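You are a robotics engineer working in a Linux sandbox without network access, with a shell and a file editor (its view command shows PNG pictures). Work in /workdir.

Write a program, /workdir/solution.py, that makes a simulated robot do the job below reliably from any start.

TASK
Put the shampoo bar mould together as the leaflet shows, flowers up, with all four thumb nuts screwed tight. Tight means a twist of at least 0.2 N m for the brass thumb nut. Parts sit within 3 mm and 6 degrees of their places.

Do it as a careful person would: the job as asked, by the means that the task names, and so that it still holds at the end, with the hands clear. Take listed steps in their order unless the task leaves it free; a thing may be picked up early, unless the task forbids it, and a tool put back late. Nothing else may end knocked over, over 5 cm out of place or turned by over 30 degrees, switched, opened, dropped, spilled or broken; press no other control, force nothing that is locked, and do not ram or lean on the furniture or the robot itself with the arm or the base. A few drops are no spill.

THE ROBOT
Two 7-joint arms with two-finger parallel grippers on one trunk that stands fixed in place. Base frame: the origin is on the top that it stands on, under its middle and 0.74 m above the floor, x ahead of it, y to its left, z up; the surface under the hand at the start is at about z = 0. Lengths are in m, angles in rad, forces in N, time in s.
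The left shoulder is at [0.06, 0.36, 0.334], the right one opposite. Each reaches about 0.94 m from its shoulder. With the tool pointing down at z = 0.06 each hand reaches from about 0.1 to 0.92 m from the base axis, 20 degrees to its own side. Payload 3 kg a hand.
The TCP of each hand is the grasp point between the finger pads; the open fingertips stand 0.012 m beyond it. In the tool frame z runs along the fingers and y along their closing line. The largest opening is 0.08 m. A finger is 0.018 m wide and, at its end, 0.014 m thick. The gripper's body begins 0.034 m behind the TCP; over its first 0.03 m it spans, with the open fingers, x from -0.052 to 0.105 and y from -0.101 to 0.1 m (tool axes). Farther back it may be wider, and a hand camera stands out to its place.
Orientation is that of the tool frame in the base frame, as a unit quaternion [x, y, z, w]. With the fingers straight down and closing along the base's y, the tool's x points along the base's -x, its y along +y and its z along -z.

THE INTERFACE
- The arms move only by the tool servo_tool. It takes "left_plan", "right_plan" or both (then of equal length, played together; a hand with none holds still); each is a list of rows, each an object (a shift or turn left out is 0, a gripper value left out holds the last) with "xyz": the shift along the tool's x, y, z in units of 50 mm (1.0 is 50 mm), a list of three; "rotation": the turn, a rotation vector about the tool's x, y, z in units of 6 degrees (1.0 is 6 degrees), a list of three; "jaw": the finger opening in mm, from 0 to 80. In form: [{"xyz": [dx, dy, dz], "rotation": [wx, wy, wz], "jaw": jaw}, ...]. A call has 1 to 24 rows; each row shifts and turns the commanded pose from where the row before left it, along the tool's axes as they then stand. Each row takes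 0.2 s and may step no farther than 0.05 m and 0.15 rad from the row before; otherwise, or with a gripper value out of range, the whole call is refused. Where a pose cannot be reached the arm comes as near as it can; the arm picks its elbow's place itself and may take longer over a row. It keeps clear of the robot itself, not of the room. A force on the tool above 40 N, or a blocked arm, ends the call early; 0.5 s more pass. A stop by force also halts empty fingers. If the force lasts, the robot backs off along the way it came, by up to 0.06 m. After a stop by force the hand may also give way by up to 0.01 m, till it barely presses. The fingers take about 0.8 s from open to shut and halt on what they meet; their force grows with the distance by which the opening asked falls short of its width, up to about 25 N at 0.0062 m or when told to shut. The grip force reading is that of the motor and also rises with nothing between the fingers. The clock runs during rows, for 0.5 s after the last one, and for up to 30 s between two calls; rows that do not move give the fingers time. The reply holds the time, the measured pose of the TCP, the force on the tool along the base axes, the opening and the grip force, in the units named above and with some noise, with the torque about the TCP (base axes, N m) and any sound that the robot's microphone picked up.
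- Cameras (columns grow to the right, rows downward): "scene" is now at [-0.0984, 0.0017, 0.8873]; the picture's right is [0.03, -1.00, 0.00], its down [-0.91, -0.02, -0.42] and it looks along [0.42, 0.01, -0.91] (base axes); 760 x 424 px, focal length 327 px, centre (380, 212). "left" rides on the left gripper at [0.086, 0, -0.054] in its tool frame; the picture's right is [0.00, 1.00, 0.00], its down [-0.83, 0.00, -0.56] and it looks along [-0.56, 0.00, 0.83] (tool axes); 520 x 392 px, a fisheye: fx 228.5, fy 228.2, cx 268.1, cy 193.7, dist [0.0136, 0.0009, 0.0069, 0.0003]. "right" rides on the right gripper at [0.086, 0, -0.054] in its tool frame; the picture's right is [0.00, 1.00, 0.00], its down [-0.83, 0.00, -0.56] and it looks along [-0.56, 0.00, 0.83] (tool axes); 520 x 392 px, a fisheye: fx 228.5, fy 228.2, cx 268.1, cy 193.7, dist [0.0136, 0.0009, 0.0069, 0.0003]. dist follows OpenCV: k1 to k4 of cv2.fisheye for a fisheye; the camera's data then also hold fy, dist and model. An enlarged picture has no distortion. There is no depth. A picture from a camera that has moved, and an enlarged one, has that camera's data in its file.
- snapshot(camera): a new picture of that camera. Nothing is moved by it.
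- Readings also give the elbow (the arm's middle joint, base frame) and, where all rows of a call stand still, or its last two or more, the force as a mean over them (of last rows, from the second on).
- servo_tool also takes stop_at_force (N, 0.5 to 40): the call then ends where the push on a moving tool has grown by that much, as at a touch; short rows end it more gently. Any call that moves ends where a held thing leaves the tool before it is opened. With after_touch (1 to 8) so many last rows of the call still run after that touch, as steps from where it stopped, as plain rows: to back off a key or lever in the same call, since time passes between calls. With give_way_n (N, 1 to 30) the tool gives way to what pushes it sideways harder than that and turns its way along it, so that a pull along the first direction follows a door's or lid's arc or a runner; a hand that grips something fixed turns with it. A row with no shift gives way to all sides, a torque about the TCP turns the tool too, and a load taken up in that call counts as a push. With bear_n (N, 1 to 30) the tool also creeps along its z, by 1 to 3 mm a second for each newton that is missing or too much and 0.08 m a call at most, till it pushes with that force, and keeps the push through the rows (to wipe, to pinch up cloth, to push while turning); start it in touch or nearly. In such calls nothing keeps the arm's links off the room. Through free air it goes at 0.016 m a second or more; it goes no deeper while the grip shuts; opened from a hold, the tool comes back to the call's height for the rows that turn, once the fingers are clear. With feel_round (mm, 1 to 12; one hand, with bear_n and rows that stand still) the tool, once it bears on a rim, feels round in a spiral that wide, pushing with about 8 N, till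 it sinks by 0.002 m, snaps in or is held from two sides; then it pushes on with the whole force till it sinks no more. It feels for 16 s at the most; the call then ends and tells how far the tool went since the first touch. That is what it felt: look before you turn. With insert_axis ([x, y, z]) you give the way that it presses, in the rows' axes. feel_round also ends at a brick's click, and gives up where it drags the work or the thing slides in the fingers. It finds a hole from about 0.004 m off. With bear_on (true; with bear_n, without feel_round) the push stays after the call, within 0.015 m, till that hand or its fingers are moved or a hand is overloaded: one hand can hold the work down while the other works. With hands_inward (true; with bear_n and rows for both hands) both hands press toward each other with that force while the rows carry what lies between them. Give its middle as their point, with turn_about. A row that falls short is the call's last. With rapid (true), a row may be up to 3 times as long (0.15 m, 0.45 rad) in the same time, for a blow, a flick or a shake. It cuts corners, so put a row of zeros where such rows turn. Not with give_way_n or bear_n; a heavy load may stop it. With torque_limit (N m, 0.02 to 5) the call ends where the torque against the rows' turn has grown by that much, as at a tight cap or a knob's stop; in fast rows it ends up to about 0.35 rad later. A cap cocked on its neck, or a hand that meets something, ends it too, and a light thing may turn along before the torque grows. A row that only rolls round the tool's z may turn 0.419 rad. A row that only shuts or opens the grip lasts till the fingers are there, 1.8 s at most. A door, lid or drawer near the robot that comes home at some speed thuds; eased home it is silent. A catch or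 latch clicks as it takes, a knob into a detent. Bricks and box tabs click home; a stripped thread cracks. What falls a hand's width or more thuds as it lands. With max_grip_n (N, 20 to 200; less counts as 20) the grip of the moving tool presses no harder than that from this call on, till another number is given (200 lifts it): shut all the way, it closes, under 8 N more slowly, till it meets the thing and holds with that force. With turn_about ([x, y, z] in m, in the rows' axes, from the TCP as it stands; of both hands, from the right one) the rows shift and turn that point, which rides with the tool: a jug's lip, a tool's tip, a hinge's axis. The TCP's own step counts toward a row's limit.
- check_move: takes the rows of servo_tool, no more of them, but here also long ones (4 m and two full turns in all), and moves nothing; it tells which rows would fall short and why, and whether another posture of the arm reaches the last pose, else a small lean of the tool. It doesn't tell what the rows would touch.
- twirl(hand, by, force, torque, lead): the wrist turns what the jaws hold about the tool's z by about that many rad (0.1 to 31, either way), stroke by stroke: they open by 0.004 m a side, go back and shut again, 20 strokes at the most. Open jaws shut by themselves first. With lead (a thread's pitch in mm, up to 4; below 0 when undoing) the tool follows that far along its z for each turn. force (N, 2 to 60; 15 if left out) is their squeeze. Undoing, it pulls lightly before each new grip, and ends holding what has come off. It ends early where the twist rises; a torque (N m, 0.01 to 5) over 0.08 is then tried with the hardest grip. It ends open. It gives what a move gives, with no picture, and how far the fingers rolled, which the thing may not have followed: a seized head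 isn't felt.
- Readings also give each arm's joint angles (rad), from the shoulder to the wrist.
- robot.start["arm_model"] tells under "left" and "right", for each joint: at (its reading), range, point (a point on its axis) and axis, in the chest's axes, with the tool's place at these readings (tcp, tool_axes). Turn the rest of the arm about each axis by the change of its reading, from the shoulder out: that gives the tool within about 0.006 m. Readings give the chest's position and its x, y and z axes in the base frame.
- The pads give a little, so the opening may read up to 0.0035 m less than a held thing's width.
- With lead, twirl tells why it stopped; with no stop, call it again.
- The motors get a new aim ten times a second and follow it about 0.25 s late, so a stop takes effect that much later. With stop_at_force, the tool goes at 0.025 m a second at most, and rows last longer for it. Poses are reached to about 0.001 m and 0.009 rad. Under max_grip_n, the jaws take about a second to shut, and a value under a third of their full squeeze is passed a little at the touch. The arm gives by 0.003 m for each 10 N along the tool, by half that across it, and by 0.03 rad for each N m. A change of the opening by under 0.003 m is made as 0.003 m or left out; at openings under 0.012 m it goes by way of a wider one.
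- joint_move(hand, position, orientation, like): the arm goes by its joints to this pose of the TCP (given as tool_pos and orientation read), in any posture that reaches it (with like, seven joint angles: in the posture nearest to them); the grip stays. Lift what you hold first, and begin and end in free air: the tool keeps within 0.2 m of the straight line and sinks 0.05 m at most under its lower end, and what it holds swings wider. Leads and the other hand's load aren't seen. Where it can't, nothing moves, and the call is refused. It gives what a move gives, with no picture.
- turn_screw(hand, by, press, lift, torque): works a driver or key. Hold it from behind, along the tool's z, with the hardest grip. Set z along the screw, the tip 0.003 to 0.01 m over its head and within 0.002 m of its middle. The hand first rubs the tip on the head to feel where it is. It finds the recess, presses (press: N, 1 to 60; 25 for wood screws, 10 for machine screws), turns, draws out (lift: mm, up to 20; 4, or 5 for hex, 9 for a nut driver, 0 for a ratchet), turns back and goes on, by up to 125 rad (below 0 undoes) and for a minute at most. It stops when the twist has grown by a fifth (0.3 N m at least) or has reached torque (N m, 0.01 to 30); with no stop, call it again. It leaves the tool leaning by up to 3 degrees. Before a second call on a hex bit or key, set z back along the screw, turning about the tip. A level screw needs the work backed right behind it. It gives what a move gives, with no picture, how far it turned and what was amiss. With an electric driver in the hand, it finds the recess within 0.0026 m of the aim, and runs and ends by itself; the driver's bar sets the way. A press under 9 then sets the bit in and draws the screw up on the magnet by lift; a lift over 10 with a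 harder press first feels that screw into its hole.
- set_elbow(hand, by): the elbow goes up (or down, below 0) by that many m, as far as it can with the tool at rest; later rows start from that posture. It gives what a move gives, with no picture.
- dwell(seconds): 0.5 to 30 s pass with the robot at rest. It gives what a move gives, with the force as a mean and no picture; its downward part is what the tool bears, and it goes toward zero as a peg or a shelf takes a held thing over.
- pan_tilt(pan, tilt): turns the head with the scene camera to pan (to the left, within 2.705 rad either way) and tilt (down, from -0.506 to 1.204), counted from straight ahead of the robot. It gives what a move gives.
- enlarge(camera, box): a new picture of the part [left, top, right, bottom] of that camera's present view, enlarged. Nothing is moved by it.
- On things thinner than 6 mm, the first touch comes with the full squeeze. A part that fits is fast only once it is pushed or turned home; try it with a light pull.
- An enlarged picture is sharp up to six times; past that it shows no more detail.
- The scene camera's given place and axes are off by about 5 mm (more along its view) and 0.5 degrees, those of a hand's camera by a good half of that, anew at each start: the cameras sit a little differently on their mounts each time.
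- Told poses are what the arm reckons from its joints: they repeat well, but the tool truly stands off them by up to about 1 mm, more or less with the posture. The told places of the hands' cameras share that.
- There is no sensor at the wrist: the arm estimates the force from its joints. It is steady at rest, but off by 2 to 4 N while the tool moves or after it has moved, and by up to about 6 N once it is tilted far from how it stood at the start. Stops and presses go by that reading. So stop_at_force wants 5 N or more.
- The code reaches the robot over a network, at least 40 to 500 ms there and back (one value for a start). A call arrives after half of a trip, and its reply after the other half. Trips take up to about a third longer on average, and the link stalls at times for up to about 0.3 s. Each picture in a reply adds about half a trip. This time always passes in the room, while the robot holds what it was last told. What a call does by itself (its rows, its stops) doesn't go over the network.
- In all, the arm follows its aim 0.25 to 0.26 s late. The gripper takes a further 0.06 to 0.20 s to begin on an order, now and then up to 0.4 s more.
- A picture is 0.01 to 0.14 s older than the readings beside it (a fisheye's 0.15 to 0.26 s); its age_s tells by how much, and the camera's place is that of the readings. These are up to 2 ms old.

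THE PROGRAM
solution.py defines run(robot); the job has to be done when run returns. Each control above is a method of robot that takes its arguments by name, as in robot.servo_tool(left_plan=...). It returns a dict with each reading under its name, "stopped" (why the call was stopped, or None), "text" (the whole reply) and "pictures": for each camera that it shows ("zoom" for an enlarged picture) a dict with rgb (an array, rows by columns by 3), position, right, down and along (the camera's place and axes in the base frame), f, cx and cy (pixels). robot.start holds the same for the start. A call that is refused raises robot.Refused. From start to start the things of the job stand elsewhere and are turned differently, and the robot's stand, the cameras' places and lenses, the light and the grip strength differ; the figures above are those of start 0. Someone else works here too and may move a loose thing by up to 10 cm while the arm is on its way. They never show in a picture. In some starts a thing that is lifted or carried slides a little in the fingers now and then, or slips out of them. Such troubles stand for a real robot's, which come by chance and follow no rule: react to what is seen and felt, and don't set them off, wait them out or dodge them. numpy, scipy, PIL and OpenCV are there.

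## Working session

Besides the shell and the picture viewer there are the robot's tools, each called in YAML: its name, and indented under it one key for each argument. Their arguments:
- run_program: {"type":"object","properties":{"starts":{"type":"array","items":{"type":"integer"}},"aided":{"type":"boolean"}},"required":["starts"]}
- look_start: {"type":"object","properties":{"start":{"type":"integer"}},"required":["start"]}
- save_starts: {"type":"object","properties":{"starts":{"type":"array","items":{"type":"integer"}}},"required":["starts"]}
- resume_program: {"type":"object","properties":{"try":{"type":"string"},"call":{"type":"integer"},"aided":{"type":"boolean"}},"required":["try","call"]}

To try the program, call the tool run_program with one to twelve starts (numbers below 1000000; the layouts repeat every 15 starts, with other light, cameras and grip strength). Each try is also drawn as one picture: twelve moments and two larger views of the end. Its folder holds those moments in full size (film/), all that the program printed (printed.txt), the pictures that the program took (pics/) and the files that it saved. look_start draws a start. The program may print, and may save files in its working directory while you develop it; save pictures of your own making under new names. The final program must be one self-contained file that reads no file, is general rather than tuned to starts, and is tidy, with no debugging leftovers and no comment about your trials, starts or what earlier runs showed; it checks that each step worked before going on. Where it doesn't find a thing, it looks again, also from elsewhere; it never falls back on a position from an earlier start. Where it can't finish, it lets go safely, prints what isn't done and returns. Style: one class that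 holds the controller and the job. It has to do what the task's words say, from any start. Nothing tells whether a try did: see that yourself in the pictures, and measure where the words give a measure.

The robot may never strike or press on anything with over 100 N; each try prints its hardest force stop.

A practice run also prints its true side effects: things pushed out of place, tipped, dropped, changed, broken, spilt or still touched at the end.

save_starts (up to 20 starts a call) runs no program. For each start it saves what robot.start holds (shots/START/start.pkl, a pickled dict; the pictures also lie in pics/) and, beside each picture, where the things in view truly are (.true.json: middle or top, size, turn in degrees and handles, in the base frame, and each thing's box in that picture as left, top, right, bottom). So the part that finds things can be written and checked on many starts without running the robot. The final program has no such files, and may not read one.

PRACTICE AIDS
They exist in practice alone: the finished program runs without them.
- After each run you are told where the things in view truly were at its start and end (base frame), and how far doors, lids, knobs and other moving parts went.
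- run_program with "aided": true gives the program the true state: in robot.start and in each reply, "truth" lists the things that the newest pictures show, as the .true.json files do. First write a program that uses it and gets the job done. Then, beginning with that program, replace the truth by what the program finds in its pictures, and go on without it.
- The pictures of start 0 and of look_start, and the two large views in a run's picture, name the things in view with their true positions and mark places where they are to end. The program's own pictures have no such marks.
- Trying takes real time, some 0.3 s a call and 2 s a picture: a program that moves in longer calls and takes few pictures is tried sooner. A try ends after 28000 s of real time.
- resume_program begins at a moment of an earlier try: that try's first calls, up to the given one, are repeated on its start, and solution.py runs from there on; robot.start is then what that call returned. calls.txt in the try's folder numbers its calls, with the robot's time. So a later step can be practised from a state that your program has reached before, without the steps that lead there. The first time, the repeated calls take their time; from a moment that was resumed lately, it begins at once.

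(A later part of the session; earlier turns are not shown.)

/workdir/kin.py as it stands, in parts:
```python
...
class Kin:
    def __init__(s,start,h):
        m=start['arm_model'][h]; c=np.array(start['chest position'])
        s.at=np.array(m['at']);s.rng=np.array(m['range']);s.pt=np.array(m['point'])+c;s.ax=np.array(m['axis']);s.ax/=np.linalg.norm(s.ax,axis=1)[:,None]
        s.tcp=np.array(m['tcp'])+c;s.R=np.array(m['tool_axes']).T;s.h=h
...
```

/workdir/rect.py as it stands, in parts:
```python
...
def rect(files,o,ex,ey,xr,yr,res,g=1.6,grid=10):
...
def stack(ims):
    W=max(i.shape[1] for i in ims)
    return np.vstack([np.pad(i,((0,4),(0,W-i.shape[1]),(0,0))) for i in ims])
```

View /workdir/tmp/m.png

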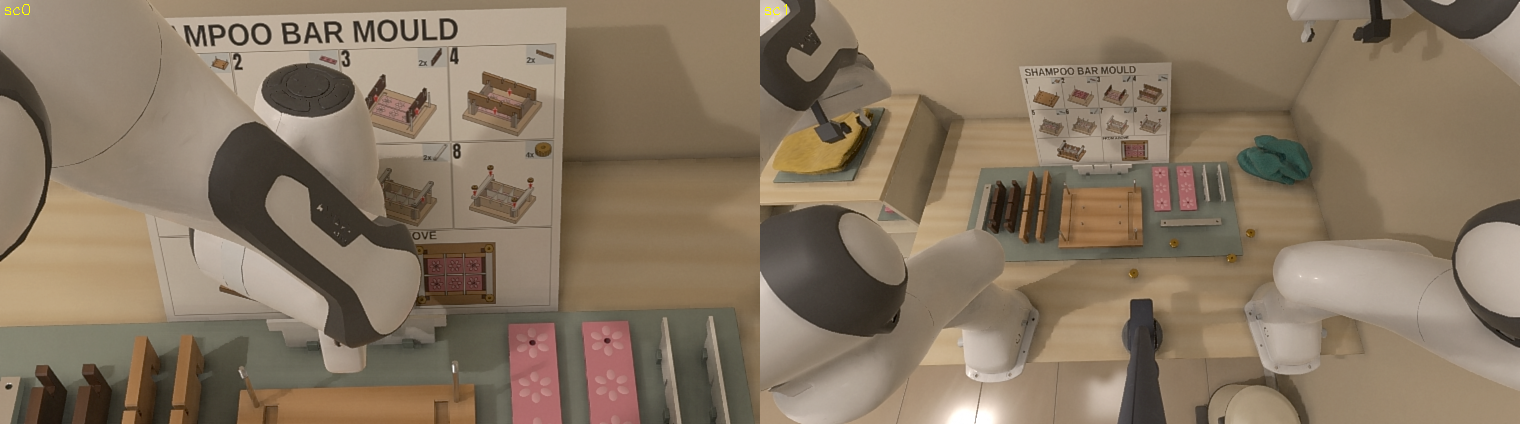

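```bash
mkdir -p /workdir/src; cd /workdir; cat > src/a_geometry.py <<'EOF'
"""Put the shampoo bar mould together as its leaflet shows.

Parts are found by their colour and outline, measured by fitting their known shapes to the
edges in the pictures, carried to their seats on the base and checked there.
"""
import itertools
from types import SimpleNamespace as Record

import cv2
import numpy as np
from scipy.spatial.transform import Rotation

MM = 0.001
DEG = np.pi / 180
UP = np.array([0.0, 0.0, 1.0])


# ---------------------------------------------------------------- poses and boxes

def frame(xyz=(0, 0, 0), yaw=0.0, pitch=0.0, roll=0.0):
    """A pose as a 4 x 4 matrix."""
    pose = np.eye(4)
    pose[:3, :3] = Rotation.from_euler("ZYX", [yaw, pitch, roll]).as_matrix()
    pose[:3, 3] = xyz
    return pose


def inverse(pose):
    return np.linalg.inv(pose)


def apply(pose, points):
    return np.asarray(points, float) @ pose[:3, :3].T + pose[:3, 3]


def shifted(pose, by):
    moved = pose.copy()
    moved[:3, 3] += by
    return moved


def nudged(pose, twist, axes, about):
    """The pose shifted by twist[:3] and turned by twist[3:] about a point, in the given axes."""
    turn = Rotation.from_rotvec(axes @ twist[3:]).as_matrix()
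    moved = np.eye(4)
    moved[:3, :3] = turn @ pose[:3, :3]
    moved[:3, 3] = about + turn @ (pose[:3, 3] - about) + axes @ twist[:3]
    return moved


def turn_between(first, second):
    """The rotation vector from one pose to another, in the axes that both are given in."""
    return Rotation.from_matrix(second[:3, :3] @ first[:3, :3].T).as_rotvec()


def unit(vectors):
    return vectors / (np.linalg.norm(vectors, axis=-1, keepdims=True) + 1e-12)


def wrap(angle, period=2 * np.pi):
    return (angle + period / 2) % period - period / 2


def heading(pose):
    return np.arctan2(pose[1, 0], pose[0, 0])


def blocks(limits):
    """Boxes from rows of (x0, x1, y0, y1, z0, z1) in mm. A box is centre, half size and axes."""
    limits = np.sort(np.array(limits, float).reshape(-1, 3, 2), axis=2) * MM
    axes = np.tile(np.eye(3).ravel(), (len(limits), 1))
    return np.hstack([limits.mean(2), (limits[..., 1] - limits[..., 0]) / 2, axes])


def placed(boxes, pose, grow=0.0):
    axes = pose[:3, :3] @ boxes[:, 6:].reshape(-1, 3, 3)
    return np.hstack([apply(pose, boxes[:, :3]), boxes[:, 3:6] + grow, axes.reshape(-1, 9)])


def joined(groups):
    return np.vstack([np.zeros((0, 15))] + list(groups))


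def corners(boxes):
    signs = np.array(list(itertools.product((-1, 1), repeat=3)))
    offsets = np.einsum("bij,bkj->bki", boxes[:, 6:].reshape(-1, 3, 3), signs * boxes[:, None, 3:6])
    return boxes[:, None, :3] + offsets


def gap(first, second, far=0.03):
    """The least distance between two sets of boxes, below 0 where they overlap, at most far."""
    extent = [np.einsum("bij,bj->bi", np.abs(b[:, 6:].reshape(-1, 3, 3)), b[:, 3:6])
              for b in (first, second)]
    apart = np.abs(first[:, None, :3] - second[None, :, :3]) - extent[0][:, None] - extent[1][None]
    rows, columns = np.nonzero(apart.max(2) < far)
    if not len(rows):
        return far
    first, second = first[rows], second[columns]
    a, b = (boxes[:, 6:].reshape(-1, 3, 3).transpose(0, 2, 1) for boxes in (first, second))
    across = np.cross(a[:, :, None], b[:, None]).reshape(-1, 9, 3)
    across = np.where(np.linalg.norm(across, axis=2, keepdims=True) > 1e-4, unit(across), a[:, :1])
    axes = np.concatenate([a, b, across], axis=1)
    distance = np.abs(np.einsum("pki,pi->pk", axes, first[:, :3] - second[:, :3]))
    for sides, boxes in ((a, first), (b, second)):
        distance -= np.einsum("pkj,pj->pk", np.abs(axes @ sides.transpose(0, 2, 1)), boxes[:, 3:6])
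    return min(far, distance.max(1).min())


def hidden(points, eye, boxes):
    """Which points a box hides from the eye."""
    covered = np.zeros(len(points), bool)
    rays = points - eye
    for box in boxes:
        axes = box[6:].reshape(3, 3)
        start, step = (eye - box[:3]) @ axes, rays @ axes + 1e-12
        near, far = (-box[3:6] - start) / step, (box[3:6] - start) / step
        enter, leave = np.minimum(near, far).max(1), np.maximum(near, far).min(1)
        covered |= (enter < leave) & (enter < 1) & (leave > 0)
    return covered


EOF
cat > src/b_shapes.py <<'EOF'
# ---------------------------------------------------------------- the kit, in mm
# A part's frame lies in the middle of its underside, x along its length and z up.
# An edge sample is a row of point, direction, the normals of its two faces, the ways across
# these faces, and the radius of a round side whose outline it stands for.

SPACING = 2.0
BOARD = 18.0
ROD_TOP = 90.0
RODS = [(x, y) for x in (-100.3, 100.3) for y in (-76.1, 76.1)]
PINS = [(x, y) for x in (-54.0, 54.0) for y in (-27.0, 27.0)]


def samples(points, along, normals, ways, radius=0.0):
    columns = [np.asarray(points) * MM, along, *normals, *(np.asarray(way) * MM for way in ways)]
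    rows = np.hstack([np.broadcast_to(column, (len(points), 3)) for column in columns])
    return np.hstack([rows, np.full((len(rows), 1), radius * MM)])


def line(start, end, normals, ways, radius=0.0):
    start, end = np.array(start, float), np.array(end, float)
    length = np.linalg.norm(end - start)
    count = int(length / SPACING) if length > 2.5 else 0
    points = start + np.outer((np.arange(count) + 0.5) / max(count, 1), end - start)
    return samples(points, unit(end - start), normals, ways, radius)


def rim(centre, radius, side, width, depth, face=1):
    """The rim of a disc (side 1) or a hole (side -1) on the top (face 1) or underside (face -1)."""
    angles = np.linspace(0, 2 * np.pi, max(16, int(2 * np.pi * radius / SPACING)), endpoint=False)
    out = np.stack([np.cos(angles), np.sin(angles), 0 * angles], 1)
    return samples(np.array(centre) + radius * out, np.cross(UP, out), (face * UP, side * out),
                   (-side * width * out, -face * depth * UP))


def post(x, y, radius, low, high):
    none = (np.zeros(3), np.zeros(3))
    return np.vstack([line((x, y, low), (x, y, high), none, none, side * radius)
                      for side in (-1, 1)])


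def prism(outline, thickness):
    """The edges of a board whose face has this outline of (x, z), running anticlockwise."""
    outline = np.insert(np.array(outline, float), 1, 0.0, axis=1)
    ahead, behind = np.roll(outline, -1, 0) - outline, np.roll(outline, 1, 0) - outline
    outward = unit(np.cross([0, 1, 0], ahead))
    half = np.array([0, thickness / 2, 0])
    edges = []
    for index, corner in enumerate(outline):
        for side in (-1, 1):
            edges.append(line(corner + side * half, corner + ahead[index] + side * half,
                              (side * unit(half), outward[index]),
                              (-min(12, np.ptp(outline[:, 2])) * outward[index], -2 * side * half)))
        edges.append(line(corner - half, corner + half, (outward[index], outward[index - 1]),
                          (ahead[index], behind[index])))
    return np.vstack(edges)


def shape(size, edges, limits):
    size = np.array(size) * MM
    return Record(size=size, middle=size * UP / 2, edges=np.vstack(edges), boxes=blocks(limits))


def panel(length, thickness, height, upper=(), lower=(), ears=(0, 0), bevel=1.5):
    """A wall or divider with notches (middle, width, depth) and ears (length, height)."""
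    def notched(notches, level, way):
        points = []
        for middle, width, depth in sorted(notches, reverse=way < 0):
            first, last = middle - way * width / 2, middle + way * width / 2
            points += [(first - way * bevel, level), (first, level + way * bevel),
                       (first, level + way * depth), (last, level + way * depth),
                       (last, level + way * bevel), (last + way * bevel, level)]
        return points

    end, body, shoulder = length / 2, length / 2 - ears[0], height - ears[1]
    side = [(body, 0), (body, shoulder), (end, shoulder)] if ears[0] else [(end, 0)]
    outline = (notched(lower, 0, 1) + side + [(end, height)] + notched(upper, height, -1)
               + [(-end, height)] + [(-x, z) for x, z in side[::-1]])
    cuts = sorted({-end, -body, body, end} | {middle + way * width / 2 for way in (-1, 1)
                                              for middle, width, _ in (*upper, *lower)})
    limits = []
    for first, last in zip(cuts, cuts[1:]):
        cut = [sum(depth for middle, width, depth in notches
                   if abs(first + last - 2 * middle) < width) for notches in (lower, upper)]
        low = shoulder if abs(first + last) > 2 * body else cut[0]
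        limits.append((first, last, -thickness / 2, thickness / 2, low, height - cut[1]))
    return shape((length, thickness, height), [prism(outline, thickness)], limits)


def slab(length, width, height):
    outline = [(-length / 2, 0), (length / 2, 0), (length / 2, height), (-length / 2, height)]
    return prism(outline, width), (-length / 2, length / 2, -width / 2, width / 2, 0, height)


def drilled(length, width, height, hole_at, radius):
    edges, limits = slab(length, width, height)
    holes = [rim((x, 0, z), radius, -1, 6, 50, face) for x in (-hole_at, hole_at)
             for z, face in ((0, -1), (height, 1))]
    return shape((length, width, height), [edges] + holes, [limits])


def mould_base():
    edges, limits = slab(236, 190, BOARD)
    rods = [post(x, y, 3, BOARD + 6, ROD_TOP - 3) for x, y in RODS]
    posts = [(x - 2, x + 2, y - 2, y + 2, BOARD, top)
             for places, top in ((RODS, ROD_TOP), (PINS, BOARD + 9)) for x, y in places]
    return shape((236, 190, BOARD), [edges] + rods, [limits] + posts)


def thumb_nut():
    rims = [rim((0, 0, z), radius, side, 8, 50, face) for radius, side in ((11.4, 1), (3.3, -1))
            for z, face in ((0, -1), (14, 1))]
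    return shape((26, 26, 14), rims, [(-10.5, 10.5, -4, 4, 0, 14), (-4, 4, -10.5, 10.5, 0, 14),
                                      (-8, 8, -8, 8, 0, 14)])


SHAPES = {
    "base": mould_base(),
    "flower plate": drilled(156, 48, 9.6, 54, 3.5),
    "short wall": panel(152, 12, 51, upper=[(-58.2, 13.2, 23.3), (0, 5, 16), (58.2, 13.2, 23.3)]),
    "long wall": panel(220, 12, 46.3, upper=[(-27, 5, 15.6), (27, 5, 15.6)],
                       lower=[(-85.15, 13.2, 23.3), (85.15, 13.2, 23.3)]),
    "long divider": panel(182, 4, 45.8, upper=[(-27, 5, 18.5), (27, 5, 18.5)], ears=(12.7, 15.1)),
    "short divider": panel(128, 4, 35, lower=[(0, 5, 17.5)], ears=(12.8, 14.4)),
    "clamp bar": drilled(176, 20, 12, 76.1, 3.8),
    "thumb nut": thumb_nut(),
}


def gripper_boxes(opening):
    """The two fingers and the rest of the hand, in the tool frame."""
    inner = opening / 2 / MM
    fingers = [(-wide, wide, side * inner, side * (inner + thick), low, high) for side in (-1, 1)
               for wide, thick, low, high in ((9, 14, -6, 12), (10.5, 20, -18, -6),
                                              (10.5, 27, -34, -18))]
    body = [(-33, 33, -101, 101, -110, -35), (-52, 33, -60, 60, -130, -35),
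            (62, 106, -24, 24, -85, -35), (30, 90, -12, 12, -115, -60),
            (-48, 48, -48, 48, -290, -110)]
    return blocks(fingers), blocks(body)


EOF
cat > src/c_edges.py <<'EOF'
# ---------------------------------------------------------------- measuring with edges

COLOUR_AXES = np.array([[0.45, 0.9, 0.55], [0.75, -0.9, 0.55], [0.35, 0.0, -1.1]], np.float32)
STEP = 0.5


def make_view(picture):
    """A picture with its camera, prepared for finding edges."""
    pose = np.eye(4)
    axes = np.array([picture["right"], picture["down"], picture["along"]]).T
    pose[:3, :3] = Rotation.from_matrix(axes).as_matrix()
    pose[:3, 3] = picture["position"]
    rgb = np.asarray(picture["rgb"], np.float32)
    smooth = cv2.GaussianBlur(rgb, (0, 0), 0.8)
    mixed = smooth @ COLOUR_AXES
    lit = cv2.blur(smooth.max(2), (9, 9)) > 8
    grain = np.median(np.linalg.norm(np.diff(mixed, axis=1), axis=2)[lit[:, 1:]])
    return Record(pose=pose, rgb=smooth, mixed=mixed, grain=max(grain, 0.5),
                  usable=cv2.erode(lit.astype(np.uint8), np.ones((9, 9)), borderValue=0) > 0,
                  focal=np.array([picture["f"], picture.get("fy", picture["f"])]),
                  centre=np.array([picture["cx"], picture["cy"]]) - 0.5,
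                  dist=picture.get("dist"), screens=joined([]), tool=None)


def project(view, points):
    """Pixel coordinates of points in the base frame; far outside for those behind the camera."""
    local = (points - view.pose[:3, 3]) @ view.pose[:3, :3]
    if view.dist is None:
        scale = 1 / np.maximum(local[..., 2], 1e-4)
    else:
        radius = np.hypot(local[..., 0], local[..., 1]) + 1e-9
        angle = np.arctan2(radius, local[..., 2])
        scale = angle * np.polyval([*view.dist[::-1], 1], angle ** 2) / radius
    return local[..., :2] * scale[..., None] * view.focal + view.centre


def in_sight(view, pixels):
    size = np.array(view.usable.shape[::-1]) - 1
    column, row = np.moveaxis(np.clip(pixels, 0, size).round().astype(int), -1, 0)
    return view.usable[row, column]


def read(image, pixels):
    """The image's values at an array of pixel coordinates with at least one row."""
    pixels = pixels.astype(np.float32)
    return cv2.remap(image, pixels[..., 0], pixels[..., 1], cv2.INTER_LINEAR,
                     borderMode=cv2.BORDER_REPLICATE)


def visible_edges(view, members, screens):
    """Where the view should show clean edges of the members, a list of (shape, pose)."""
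    eye = view.pose[:3, 3]
    found = []
    for index, (form, pose) in enumerate(members):
        vectors = form.edges[:, :18].reshape(-1, 6, 3) @ pose[:3, :3].T
        radius = form.edges[:, 18:]
        points = vectors[:, 0] + pose[:3, 3]
        points += radius * unit(np.cross(vectors[:, 1], eye - points))
        facing = np.einsum("nfi,ni->nf", vectors[:, 2:4], eye - points) > 0
        pixels = project(view, points)
        keep = (facing.any(1) | (radius[:, 0] != 0)) & in_sight(view, pixels)
        points, vectors, facing, pixels = points[keep], vectors[keep], facing[keep], pixels[keep]
        slope = np.stack([project(view, points + 1e-5 * axis) - pixels for axis in np.eye(3)], 2)
        along = np.einsum("nui,ni->nu", slope, vectors[:, 1]) / 1e-5
        normal = unit(along[:, ::-1] * [1, -1])
        pull = np.einsum("nu,nui->ni", normal, slope) / 1e-5
        widths = np.abs(np.einsum("nfi,ni->nf", vectors[:, 4:6], pull))
        blurred = (facing & (widths > 0.5) & (widths < 2.5)).any(1)
        others = [placed(other.boxes, at, 0.8 * MM)
                  for number, (other, at) in enumerate(members) if number != index]
        cover = joined([placed(form.boxes, pose, -0.25 * MM), screens, view.screens] + others)
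        keep = ~blurred & ~hidden(points, eye, cover)
        weight = np.minimum(1, np.linalg.norm(along, axis=1) * SPACING * MM / 3)
        found.append(np.column_stack([points, pixels, normal, pull, weight,
                                      np.full(len(points), index), ~facing.all(1)])[keep])
    found = np.vstack(found)
    return Record(points=found[:, :3], pixels=found[:, 3:5], normal=found[:, 5:7],
                  pull=found[:, 7:10], weight=found[:, 10], member=found[:, 11],
                  outline=found[:, 12] > 0)


def contrast(view, edges, reach):
    """How much of an edge the picture shows at each step across each sample, in units of grain."""
    offsets = np.arange(-reach - STEP, reach + 1.5 * STEP, STEP)
    if not len(edges.pixels):
        return np.zeros((0, len(offsets) - 2))
    track = edges.pixels[:, None] + offsets[:, None] * edges.normal[:, None]
    along = 1.5 * edges.normal[:, None, ::-1] * [1, -1]
    before, middle, after = (read(view.mixed, track + side * along) for side in (-1, 0, 1))
    mean = (before + middle + after) / 3
    across = np.linalg.norm(mean[:, 2:] - mean[:, :-2], axis=2) / (2 * STEP)
    lengthwise = np.linalg.norm(after - before, axis=2)[:, 1:-1] / 3
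    return np.maximum(across - 0.7 * lengthwise, 0) / view.grain * in_sight(view, track[:, 1:-1])


def certainty(strength):
    return strength ** 2 / (strength ** 2 + 3.0 ** 2)


def nearest_edges(view, edges, reach):
    """For each sample, the offset of the likeliest edge in pixels and how sure that edge is."""
    profile = contrast(view, edges, reach)
    offsets = np.arange(-reach, reach + STEP / 2, STEP)[1:-1]
    before, middle, after = profile[:, :-2], profile[:, 1:-1], profile[:, 2:]
    peaks = np.where((middle > before) & (middle >= after), middle, 0)
    best = (np.sqrt(peaks) * np.exp(-(offsets / reach) ** 2)).argmax(1)
    before, middle, after, peak = (values[np.arange(len(best)), best]
                                   for values in (before, middle, after, peaks))
    fine = np.clip((after - before) / (2 * (2 * middle - before - after) + 1e-9), -0.5, 0.5)
    return offsets[best] + STEP * fine, certainty(peak)


def leverage(edges, axes, about):
    """Pixels that each sample moves across its edge for each component of a twist."""
    return np.hstack([edges.pull @ axes, np.cross(edges.points - about, edges.pull) @ axes])


def best_twist(profile, rates, weight, spread):
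    """The twist within the spread that lays the samples on the most edges, by random search."""
    generator = np.random.default_rng(0)
    rows, middle = np.arange(len(profile)), profile.shape[1] // 2
    padded = np.pad(certainty(profile), ((0, 0), (1, 1))).astype(np.float32)
    seeds, width = np.zeros((1, 6)), 1.0
    for blur in (5.0, 3.0, 2.0, 1.0):
        table = cv2.GaussianBlur(padded, (0, 1), blur)
        tries = seeds[generator.integers(len(seeds), size=1200)]
        tries = np.vstack([seeds, tries + generator.normal(size=tries.shape) * spread * width])
        columns = np.clip((tries @ rates.T / STEP).round().astype(int) + middle + 1,
                          0, padded.shape[1] - 1)
        score = table[rows, columns] @ weight * (1 - 0.006 * ((tries / spread) ** 2).sum(1))
        seeds, width = tries[np.argsort(-score)[:12]], width * 0.35
    return seeds[0]


def fit(views, members, pose, spread, screens=(), axes=np.eye(3), rough=True):
    """Fit the pose of a rigid group of members, each a (shape, pose in the group), to the views.

    The spread says how far the pose may be off, along and about the axes.
    """
    spread, screens = np.array(spread, float), joined(screens)
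    middle = apply(members[0][1], members[0][0].middle)
    drift = np.zeros(6)

    def edges_in(view):
        return visible_edges(view, [(form, pose @ at) for form, at in members], screens)

    for scale in (1.0, 0.4) if rough else ():
        seen = [edges_in(view) for view in views]
        rates = np.vstack([leverage(edges, axes, apply(pose, middle)) for edges in seen])
        if len(rates) < 8:
            break
        reach = int(np.clip(2.5 * scale * np.linalg.norm(rates * spread, axis=1).mean(), 4, 70))
        profile = np.vstack([contrast(view, edges, reach) for view, edges in zip(views, seen)])
        weight = np.concatenate([edges.weight for edges in seen])
        thin = slice(None, None, len(rates) // 500 + 1)
        twist = best_twist(profile[thin], rates[thin], weight[thin], spread * scale)
        pose, drift = nudged(pose, twist, axes, apply(pose, middle)), drift + twist
    for reach in (4, 3, 2.5, 2.5):
        seen = [edges_in(view) for view in views]
        rates = np.vstack([leverage(edges, axes, apply(pose, middle)) for edges in seen])
        offset, sure = np.hstack([nearest_edges(view, edges, reach)
                                  for view, edges in zip(views, seen)])
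        weight = np.concatenate([edges.weight for edges in seen])
        twist, knowledge = robust_step(rates, offset, weight * sure, reach / 4, drift, spread)
        pose, drift = nudged(pose, twist, axes, apply(pose, middle)), drift + twist
    agree = sure * (np.abs(offset - rates @ twist) < 1.2)
    share = weight[:, None] * rates ** 2
    return Record(pose=pose, amount=weight.sum(), support=agree @ weight / (weight.sum() + 1e-9),
                  by_axis=agree @ share / (share.sum(0) + 1e-9),
                  error=np.sqrt(np.diag(np.linalg.inv(knowledge))))


def robust_step(rates, offset, weight, tolerance, drift, spread):
    """The step that best explains the offsets, with outliers damped and the spread as a prior."""
    step = np.zeros(len(spread))
    for _ in range(5):
        trust = weight / (1 + ((offset - rates @ step) / tolerance) ** 2)
        knowledge = rates.T @ (rates * trust[:, None]) + np.diag(spread ** -2.0)
        step = np.linalg.solve(knowledge, rates.T @ (trust * offset) - drift / spread ** 2)
    return step, knowledge


def fit_mount(views, members, pose, screens):
    """The correction of a hand camera's told pose that makes its views of one thing agree."""
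    spread = np.array([4 * MM] * 3 + [0.5 * DEG] * 3
                      + [20 * MM, 20 * MM, 0.05 * MM, 0.05 * DEG, 0.05 * DEG, 5 * DEG])
    loose = [5 * MM, 5 * MM, 3 * MM, 0.3 * DEG, 0.3 * DEG, 1.5 * DEG]
    fits = [fit([view], members, pose, loose, screens) for view in views]
    seen = [visible_edges(view, [(form, found.pose @ at) for form, at in members], joined(screens))
            for view, found in zip(views, fits)]
    matches = [nearest_edges(view, edges, 2.5) for view, edges in zip(views, seen)]
    weight = np.concatenate([edges.weight * sure for edges, (_, sure) in zip(seen, matches)])
    mount, drift = np.eye(4), np.zeros(12)
    for tolerance in (20, 3, 1, 0.7):
        rates, misses = [], []
        for view, found, edges, (offset, _) in zip(views, fits, seen, matches):
            camera = Record(**{**vars(view), "pose": view.pose @ mount})
            now = Record(pull=edges.pull, points=apply(pose @ inverse(found.pose), edges.points))
            misses.append(offset + ((edges.pixels - project(camera, now.points)) * edges.normal).sum(1))
            rates.append(np.hstack([-leverage(now, camera.pose[:3, :3], camera.pose[:3, 3]),
                                    leverage(now, np.eye(3), pose[:3, 3])]))
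        rates, misses = np.vstack(rates), np.concatenate(misses)
        step, _ = robust_step(rates, misses, weight, tolerance, drift, spread)
        mount = mount @ nudged(np.eye(4), step[:6], np.eye(3), np.zeros(3))
        pose, drift = nudged(pose, step[6:], np.eye(3), pose[:3, 3]), drift + step
    agree = np.abs(misses - rates @ step) < 1.2
    return Record(mount=mount, pose=pose, agreement=agree @ weight / (weight.sum() + 1e-9),
                  support=min(found.support for found in fits))


EOF
cat > dev.py <<'EOF'
import glob,pickle,json,os,time
import numpy as np
np.set_printoptions(precision=2,suppress=True,linewidth=200)
src=''.join(open(f).read() for f in sorted(glob.glob('/workdir/src/[a-x]_*.py')))
exec(compile(src,'main','exec'))
def draw(view,members,screens=(),scale=1,g=1.4,img=None):
    im=(255*(np.clip(view.rgb,0,255)/255.)**(1/g)).astype(np.uint8)[...,::-1] if img is None else img
    im=cv2.resize(im,None,fx=scale,fy=scale,interpolation=cv2.INTER_CUBIC) if img is None else im
    e=visible_edges(view,members,joined(screens)); off,sure=nearest_edges(view,e,2.5)
    for p,o,s in zip(e.pixels,off,sure):
        c=(0,255,0) if (abs(o)<1.2 and s>0.4) else (255,0,255)
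        cv2.circle(im,tuple(((p+.5)*scale-.5).round().astype(int).tolist()),0 if scale<2 else 1,c,-1)
    return im
def grid(ims,cols,name='/workdir/tmp/m.png'):
    H=max(i.shape[0] for i in ims);W=max(i.shape[1] for i in ims)
    M=np.zeros((H*((len(ims)+cols-1)//cols),W*cols,3),np.uint8)
    for k,i in enumerate(ims): M[k//cols*H:k//cols*H+i.shape[0],k%cols*W:k%cols*W+i.shape[1]]=i
    cv2.imwrite(name,M)
def six(T): return np.r_[T[:3,3]*1000,np.degrees(Rotation.from_matrix(T[:3,:3]).as_euler('ZYX'))]
EOF
cat > t2.py <<'EOF'
from dev import *
import dev
def load(n,d='runs/005_start12/'):
    z=pickle.load(open(d+n+'.pkl','rb')); v=make_view(z); T=np.eye(4);T[:3,3],T[:3,:3]=z['tool']; v.tool=T
    v.screens=placed(gripper_boxes(0.08)[0],T,0.004); return v
for names in (['b0','b1','b2','b3','b4','b5'],['b0','b1','b2'],['b3','b4','b5'],['c0','c1','c2','c3']):
  for B in (16,18,20):
    dev.BOARD=B; S=dev.mould_base()
    V=[load(n) for n in names]
    t=time.time();r=fit_mount(V,[(S,np.eye(4))],frame((0.333,0.11,0.0082),-90*DEG),[])
    print(names,B,six(r.mount),six(r.pose),round(r.agreement,3),round(r.support,2),round(time.time()-t,1))
dev.BOARD=18; S=dev.mould_base()
V=[load(n) for n in ['b0','b1','b2','b3','b4','b5']]
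r=fit_mount(V,[(S,np.eye(4))],frame((0.333,0.11,0.0082),-90*DEG),[])
ims=[]
for v in V:
    v.pose=v.pose@r.mount
    f=fit([v],[(S,np.eye(4))],r.pose,[.002,.002,.002,.01,.01,.01],rough=False); print(six(f.pose),f.support,f.error*1000,v.grain)
    ims.append(draw(v,[(S,r.pose)]))
grid(ims,3)
EOF
python3 t2.py
```

```text
['b0', 'b1', 'b2', 'b3', 'b4', 'b5'] 16 [-1.79  0.14  5.25 -0.   -0.12  0.09] [332.74 110.64   8.35 -89.99   0.02  -0.07] 0.925 0.89 0.3
['b0', 'b1', 'b2', 'b3', 'b4', 'b5'] 18 [-1.9   1.24  3.55 -0.06 -0.09  0.13] [332.77 110.62   8.31 -89.92   0.01  -0.05] 0.988 0.9 0.3
['b0', 'b1', 'b2', 'b3', 'b4', 'b5'] 20 [-1.98  1.86  1.99 -0.07 -0.08  0.09] [332.85 110.61   8.14 -89.9    0.01  -0.02] 0.986 0.89 0.3
['b0', 'b1', 'b2'] 16 [-1.58 -0.16  5.38 -0.   -0.15  0.08] [332.8  110.62   8.2  -90.    -0.01  -0.04] 0.984 0.89 0.2
['b0', 'b1', 'b2'] 18 [-1.37  1.02  3.62  0.05 -0.2   0.11] [332.82 110.59   8.2  -90.06  -0.01  -0.04] 0.989 0.9 0.1
['b0', 'b1', 'b2'] 20 [-1.45  2.25  1.86  0.01 -0.18  0.15] [332.81 110.59   8.2  -90.01  -0.02  -0.04] 0.989 0.9 0.2
['b3', 'b4', 'b5'] 16 [-1.88  1.12  5.65  0.03 -0.11  0.22] [332.62 110.65   8.22 -90.01   0.03  -0.02] 0.979 0.89 0.1
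['b3', 'b4', 'b5'] 18 [-1.99  1.39  3.8   0.01 -0.08  0.14] [332.74 110.65   8.21 -89.99   0.02  -0.01] 0.985 0.9 0.1
['b3', 'b4', 'b5'] 20 [-2.01  1.72  1.94  0.07 -0.08  0.08] [332.86 110.65   8.2  -90.04   0.01  -0.  ] 0.982 0.89 0.1
['c0', 'c1', 'c2', 'c3'] 16 [ 0.03  1.21  0.73 -0.55 -0.06  0.12] [330.35 110.94   8.2  -89.44   0.01  -0.  ] 0.976 0.74 0.2
['c0', 'c1', 'c2', 'c3'] 18 [ 0.03  2.32 -1.01 -0.49 -0.09  0.13] [330.49 110.87   8.2  -89.52   0.01  -0.  ] 0.979 0.75 0.2
['c0', 'c1', 'c2', 'c3'] 20 [ 0.29  3.41 -2.85 -0.35 -0.19  0.15] [330.74 110.75   8.2  -89.69   0.01  -0.  ] 0.978 0.74 0.2
[332.97 110.64   8.19 -89.92   0.03  -0.02] 0.9361609478192563 [0.06 0.05 0.11 1.09 1.03 0.64] 0.96932036
[332.83 110.57   8.38 -89.93  -0.07  -0.04] 0.9334106172715805 [0.04 0.05 0.12 0.98 1.18 0.54] 1.0525954
[332.77 110.54   8.43 -89.91  -0.01  -0.06] 0.8971406952957119 [0.04 0.05 0.12 0.97 1.22 0.56] 1.0956244
[332.57 110.72   8.5  -89.92  -0.06  -0.01] 0.944187318396542 [0.03 0.11 0.08 1.94 0.85 0.42] 0.9255741
[332.71 110.72   8.18 -89.95  -0.03  -0.01] 0.903028249225801 [0.07 0.07 0.24 1.93 2.4  0.76] 1.2660213
[332.87 110.63   8.35 -89.91   0.02  -0.01] 0.942869655244834 [0.09 0.07 0.16 1.97 1.42 1.15] 1.0381792
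```

View /workdir/tmp/m.png

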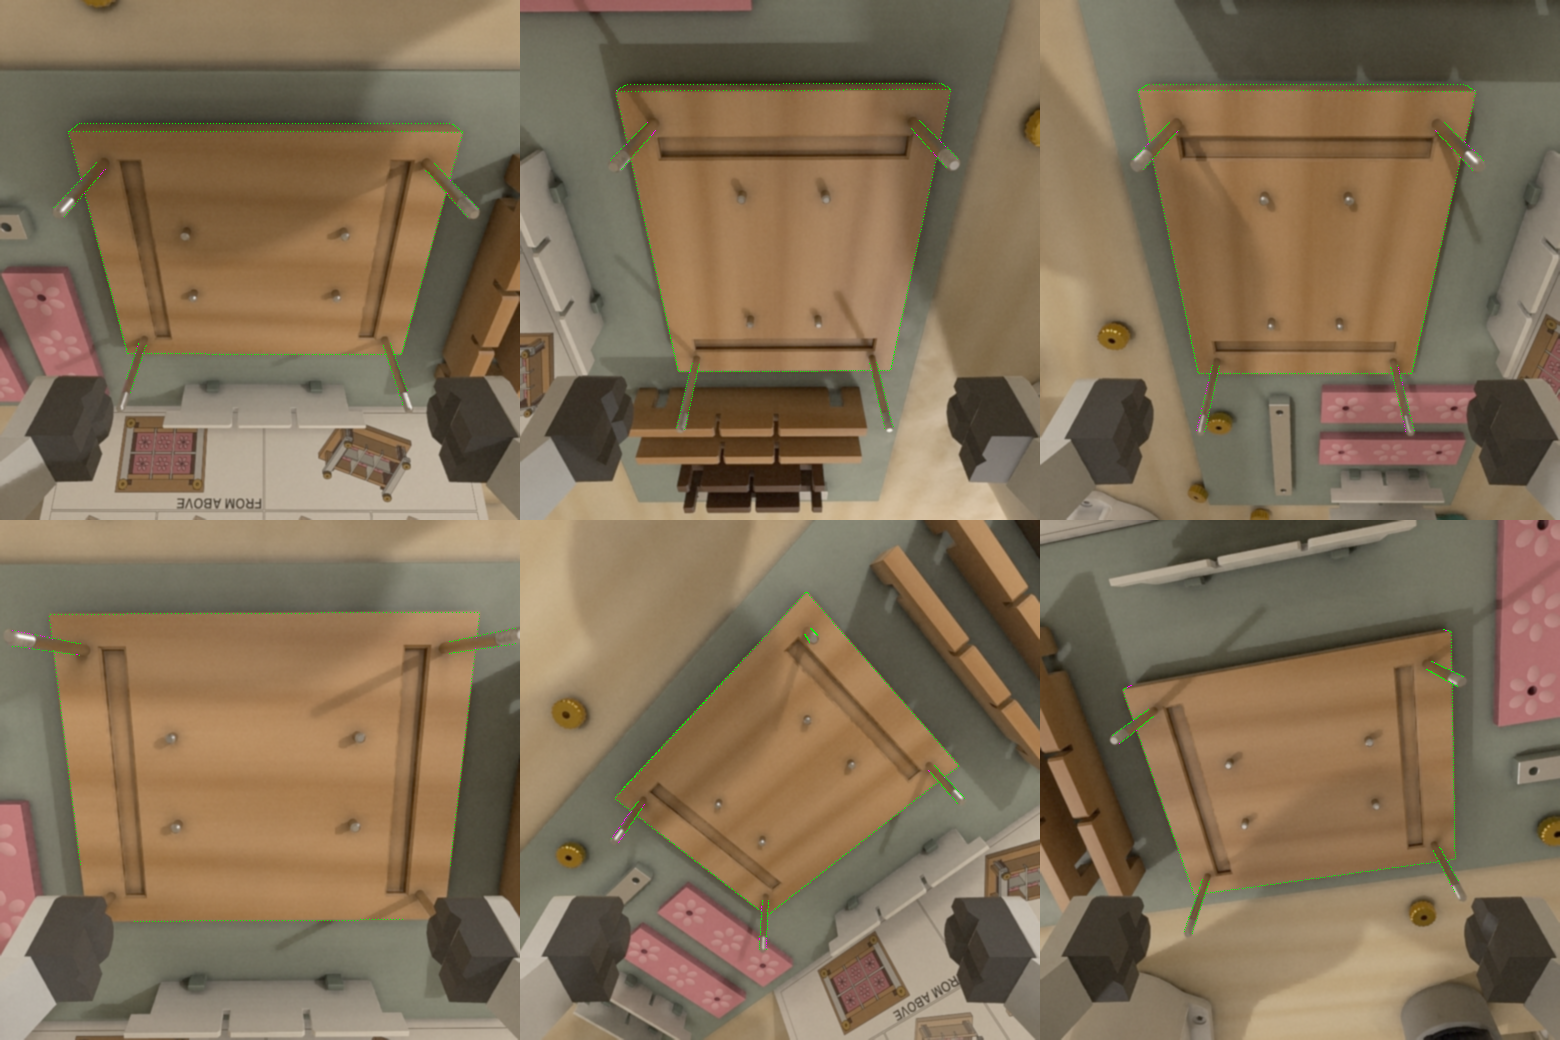

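```bash
cd /workdir; cat > t3.py <<'EOF'
from dev import *
import dev
from scipy.optimize import minimize
def load(n,d='runs/005_start12/',m=np.eye(4)):
    z=pickle.load(open(d+n+'.pkl','rb')); v=make_view(z); T=np.eye(4);T[:3,3],T[:3,:3]=z['tool']; v.tool=T
    v.screens=placed(gripper_boxes(0.08)[0],T,0.004); v.pose=v.pose@m; return v
S=SHAPES['base']; I=np.eye(4)
r=fit_mount([load(n) for n in ['b0','b1','b2','b3','b4','b5']],[(S,I)],frame((0.333,0.11,0.0082),-90*DEG),[])
d='runs/004_start12/'
def resid(V,S,T,key):
    rows={}
    for v in V:
        e=visible_edges(v,[(S,T)],joined([])); off,sure=nearest_edges(v,e,6)
        P=apply(inverse(T),e.points)*1000; pull=e.pull@T[:3,:3]/1000
        for p,g,o,s in zip(P,pull,off,sure):
            if s<0.5: continue
            k=key(p,g)
            if k: rows.setdefault(k[0],[]).append(o/k[1])
    print('   ',{k:(round(float(np.median(x)),2),len(x)) for k,x in sorted(rows.items()) if len(x)>2})
def key(p,g):
    if abs(g[0])>1.5*abs(g[2]): return ('x%.1f'%p[0],g[0])
    if abs(g[0])<0.1*abs(g[2]): return ('z%.1f/%d'%(p[2],p[1]),g[2])
for name,ns,p,yaw in [('long wall',['lw0','lw1','lw2','lw3'],(0.368,0.28,0.0082),0),('short wall',['sw0','sw1','sw2'],(0.368,0.418,0.0082),0),('long divider',['ld0','ld1','ld2','leaf8','leaf9'],(0.493,0.11,0.0082),90),('clamp bar',['sw0','sw1','sw2'],(0.368,0.468,0.0082),0)]:
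    V=[load(n,d,r.mount) for n in ns]
    f=fit(V,[(SHAPES[name],I)],frame(p,yaw*DEG),[.002,.002,.002,.01,.01,.01]); print(name,six(f.pose),f.support,f.by_axis)
    resid(V,SHAPES[name],f.pose,key)
V=[load(n,m=r.mount) for n in ['b0','b1','b2','b3','b4','b5']]
for name,p,yaw in [('flower plate',(0.428,-0.07,0.0082),0),('long wall',(0.368,0.28,0.0082),0),('thumb nut',(0.163,0.019,0),0),('thumb nut',(0.245,-0.097,0.0082),0),('long divider',(0.493,0.11,0.0082),90)]:
    f=fit(V,[(SHAPES[name],I)],frame(p,yaw*DEG),[.002,.002,.002,.01,.01,.01]); print(name,six(f.pose),f.support,f.by_axis)
Vb=[load(n,m=r.mount) for n in ['bb0','bb1','bb2','bb3']]+V
for x,y in RODS:
    R=shape((6,6,90),[post(0,0,3,24,87)],[(-2,2,-2,2,18,90)])
    f=fit(Vb,[(R,I)],r.pose@frame((x*MM,y*MM,0)),[.001,.001,1e-5,1e-5,1e-5,1e-5],rough=False); print('rod',six(inverse(r.pose)@f.pose)[:3],f.support)
from rect import rect,stack
out=[]
for n in ['bb0','bb1']:
    z=pickle.load(open('runs/005_start12/'+n+'.pkl','rb')); v=load(n,m=r.mount)
    z['position']=v.pose[:3,3];z['right'],z['down'],z['along']=v.pose[:3,:3].T; out.append(z)
z=pickle.load(open('runs/004_start12/lw2.pkl','rb')); v=load('lw2',d,r.mount);z['position']=v.pose[:3,3];z['right'],z['down'],z['along']=v.pose[:3,:3].T
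a=rect([z],apply(r.pose,[-0.1003,0.0761,0]),[1,0,0],[0,0,1],(-12,12),(55,98),0.1,1.3,5)
z=pickle.load(open('runs/004_start12/lw0.pkl','rb')); v=load('lw0',d,r.mount);z['position']=v.pose[:3,3];z['right'],z['down'],z['along']=v.pose[:3,:3].T
b=rect([z],apply(r.pose,[-0.054,0.027,0]),[1,0,0],[0,0,1],(-12,12),(5,48),0.1,1.3,5)
z=pickle.load(open('runs/005_start12/j0.pkl','rb')); v=load('j0',m=r.mount);z['position']=v.pose[:3,3];z['right'],z['down'],z['along']=v.pose[:3,:3].T
T=v.tool
c=rect([z],apply(T,[0.009,0,0]),T[:3,1],-T[:3,2],(-35,35),(-18,25),0.1,1.3,5)
cv2.imwrite('tmp/m.png',np.hstack([a,b,c]))
EOF
python3 t3.py
```

```text
long wall [367.89 281.08   6.88   0.03   0.02   0.02] 0.8748985177796778 [0.78 0.9  0.92 0.93 0.92 0.91]
    {'x-110.0': (-0.03, 46), 'x-23.0': (-0.12, 8), 'x-24.5': (-0.19, 26), 'x-29.5': (0.04, 74), 'x-31.0': (-0.29, 18), 'x-78.6': (-0.01, 20), 'x-91.7': (0.13, 4), 'x-91.8': (-0.06, 32), 'x110.0': (-0.01, 46), 'x23.0': (-0.07, 12), 'x24.5': (0.16, 36), 'x29.5': (-0.05, 77), 'x31.0': (0.21, 13), 'x78.6': (0.03, 18), 'x91.7': (0.17, 5), 'x91.8': (0.03, 36), 'z0.0/-5': (0.03, 52), 'z0.0/-6': (0.03, 160), 'z23.3/-5': (0.47, 4), 'z23.3/-6': (0.26, 20), 'z30.7/-6': (-0.08, 12), 'z30.7/6': (-0.52, 9), 'z46.3/-5': (0.09, 60), 'z46.3/-6': (0.09, 163), 'z46.3/5': (-0.06, 41), 'z46.3/6': (-0.1, 187)}
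short wall [367.9  417.99   6.59   0.06   0.03  -0.6 ] 0.8265824543513441 [0.72 0.9  0.85 0.83 0.85 0.9 ]
    {'x-2.5': (0.17, 37), 'x-4.0': (0.78, 8), 'x-50.1': (0.01, 5), 'x-51.6': (-0.15, 21), 'x-64.8': (0.11, 61), 'x-66.3': (-0.17, 12), 'x-76.0': (-0.03, 62), 'x2.5': (-0.28, 12), 'x4.0': (0.07, 9), 'x50.1': (-0.07, 6), 'x51.6': (0.02, 19), 'x64.8': (-0.24, 61), 'x66.3': (0.09, 7), 'x76.0': (0.02, 50), 'z0.0/5': (0.04, 49), 'z0.0/6': (0.02, 102), 'z27.7/-6': (0.2, 12), 'z27.7/5': (-0.04, 10), 'z27.7/6': (-0.02, 14), 'z35.0/-6': (-0.09, 4), 'z35.0/6': (0.28, 4), 'z51.0/-5': (0.06, 12), 'z51.0/-6': (0.04, 96), 'z51.0/5': (-0.05, 34), 'z51.0/6': (-0.03, 73)}
long divider [493.25 110.85   6.83  90.04   0.03  -0.5 ] 0.8335357116860891 [0.91 0.6  0.93 0.92 0.93 0.91]
    {'x-23.0': (0.13, 4), 'x-24.5': (0.35, 21), 'x-29.5': (0.02, 44), 'x-31.0': (0.78, 4), 'x-78.3': (0.33, 44), 'x-91.0': (0.13, 23), 'x23.0': (0.54, 4), 'x24.5': (0.04, 31), 'x29.5': (0.22, 41), 'x31.0': (0.07, 6), 'x78.3': (-0.09, 42), 'x91.0': (-0.33, 22), 'z0.0/1': (0.09, 33), 'z0.0/2': (0.08, 154), 'z27.3/-2': (0.46, 10), 'z27.3/2': (-0.25, 11), 'z30.7/2': (-0.06, 35), 'z45.8/-1': (0.02, 50), 'z45.8/-2': (0.02, 188), 'z45.8/1': (-0.04, 30), 'z45.8/2': (-0.03, 208)}
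clamp bar [367.87 468.86   6.56  -0.03   0.14   0.37] 0.8289276790461004 [0.96 0.86 0.88 0.97 0.92 0.89]
    {'x-88.0': (0.05, 16), 'z0.0/10': (0.95, 5), 'z0.0/9': (0.95, 80), 'z12.0/-10': (0.01, 173), 'z12.0/-3': (-0.04, 4), 'z12.0/10': (-0.03, 5), 'z12.0/3': (0.22, 4), 'z12.0/9': (-0.03, 80)}
flower plate [427.99 -69.5    6.78   0.12  -0.03  -0.45] 0.9235842732629109 [0.89 0.95 0.93 0.94 0.95 0.94]
long wall [367.67 281.1    6.59   0.08  -0.01   0.16] 0.8635842350071569 [0.77 0.89 0.89 0.91 0.88 0.88]
thumb nut [163.71  19.77  -0.07  -0.    -0.11   0.21] 0.7165503363028365 [0.61 0.78 0.75 0.79 0.66 0.68]
thumb nut [245.24 -96.13   7.16  -0.    -0.01   0.06] 0.6866289874264633 [0.65 0.7  0.71 0.51 0.54 0.55]
long divider [493.72 111.03   6.32  90.1    0.    -0.55] 0.8759756436256266 [0.91 0.83 0.9  0.89 0.93 0.9 ]
rod [-99.97 -76.32  -0.  ] 0.9137876398052412
rod [-100.13   76.12    0.  ] 0.8889946181560459
rod [100.04 -76.34  -0.  ] 0.6985791892890538
rod [100.21  76.22   0.  ] 0.791764926921326
```

View /workdir/tmp/m.png

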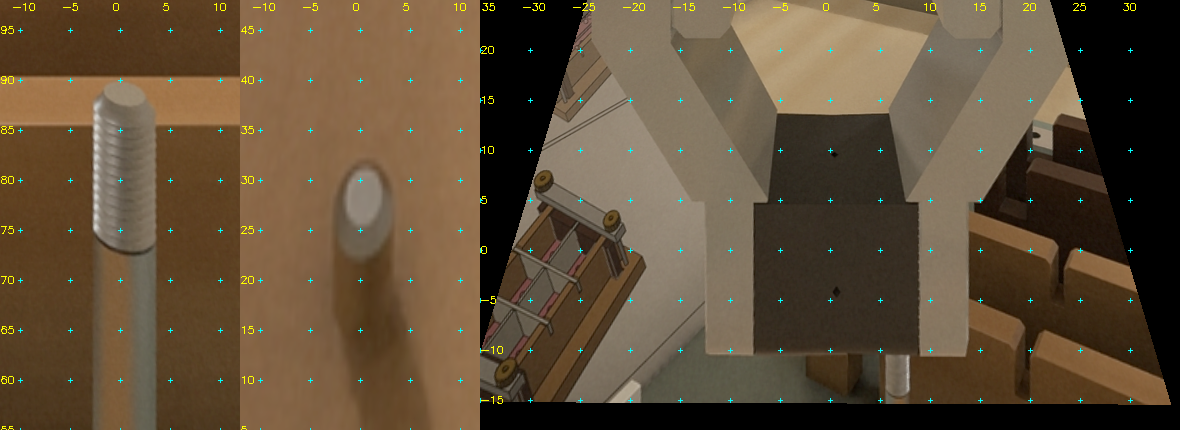

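```bash
cd /workdir; cat > t4.py <<'EOF'
from rect import *
import json
ims=[]
for f in ['runs/008_start12/sc1.pkl']:
    ims.append(rect([f],[0,0,0.008],[0,-1,0],[1,0,0],(-750,600),(-200,750),1.0,1.3,50))
cv2.imwrite('tmp/m.png',ims[0])
EOF
python3 t4.py
```

```text
(no output)
```

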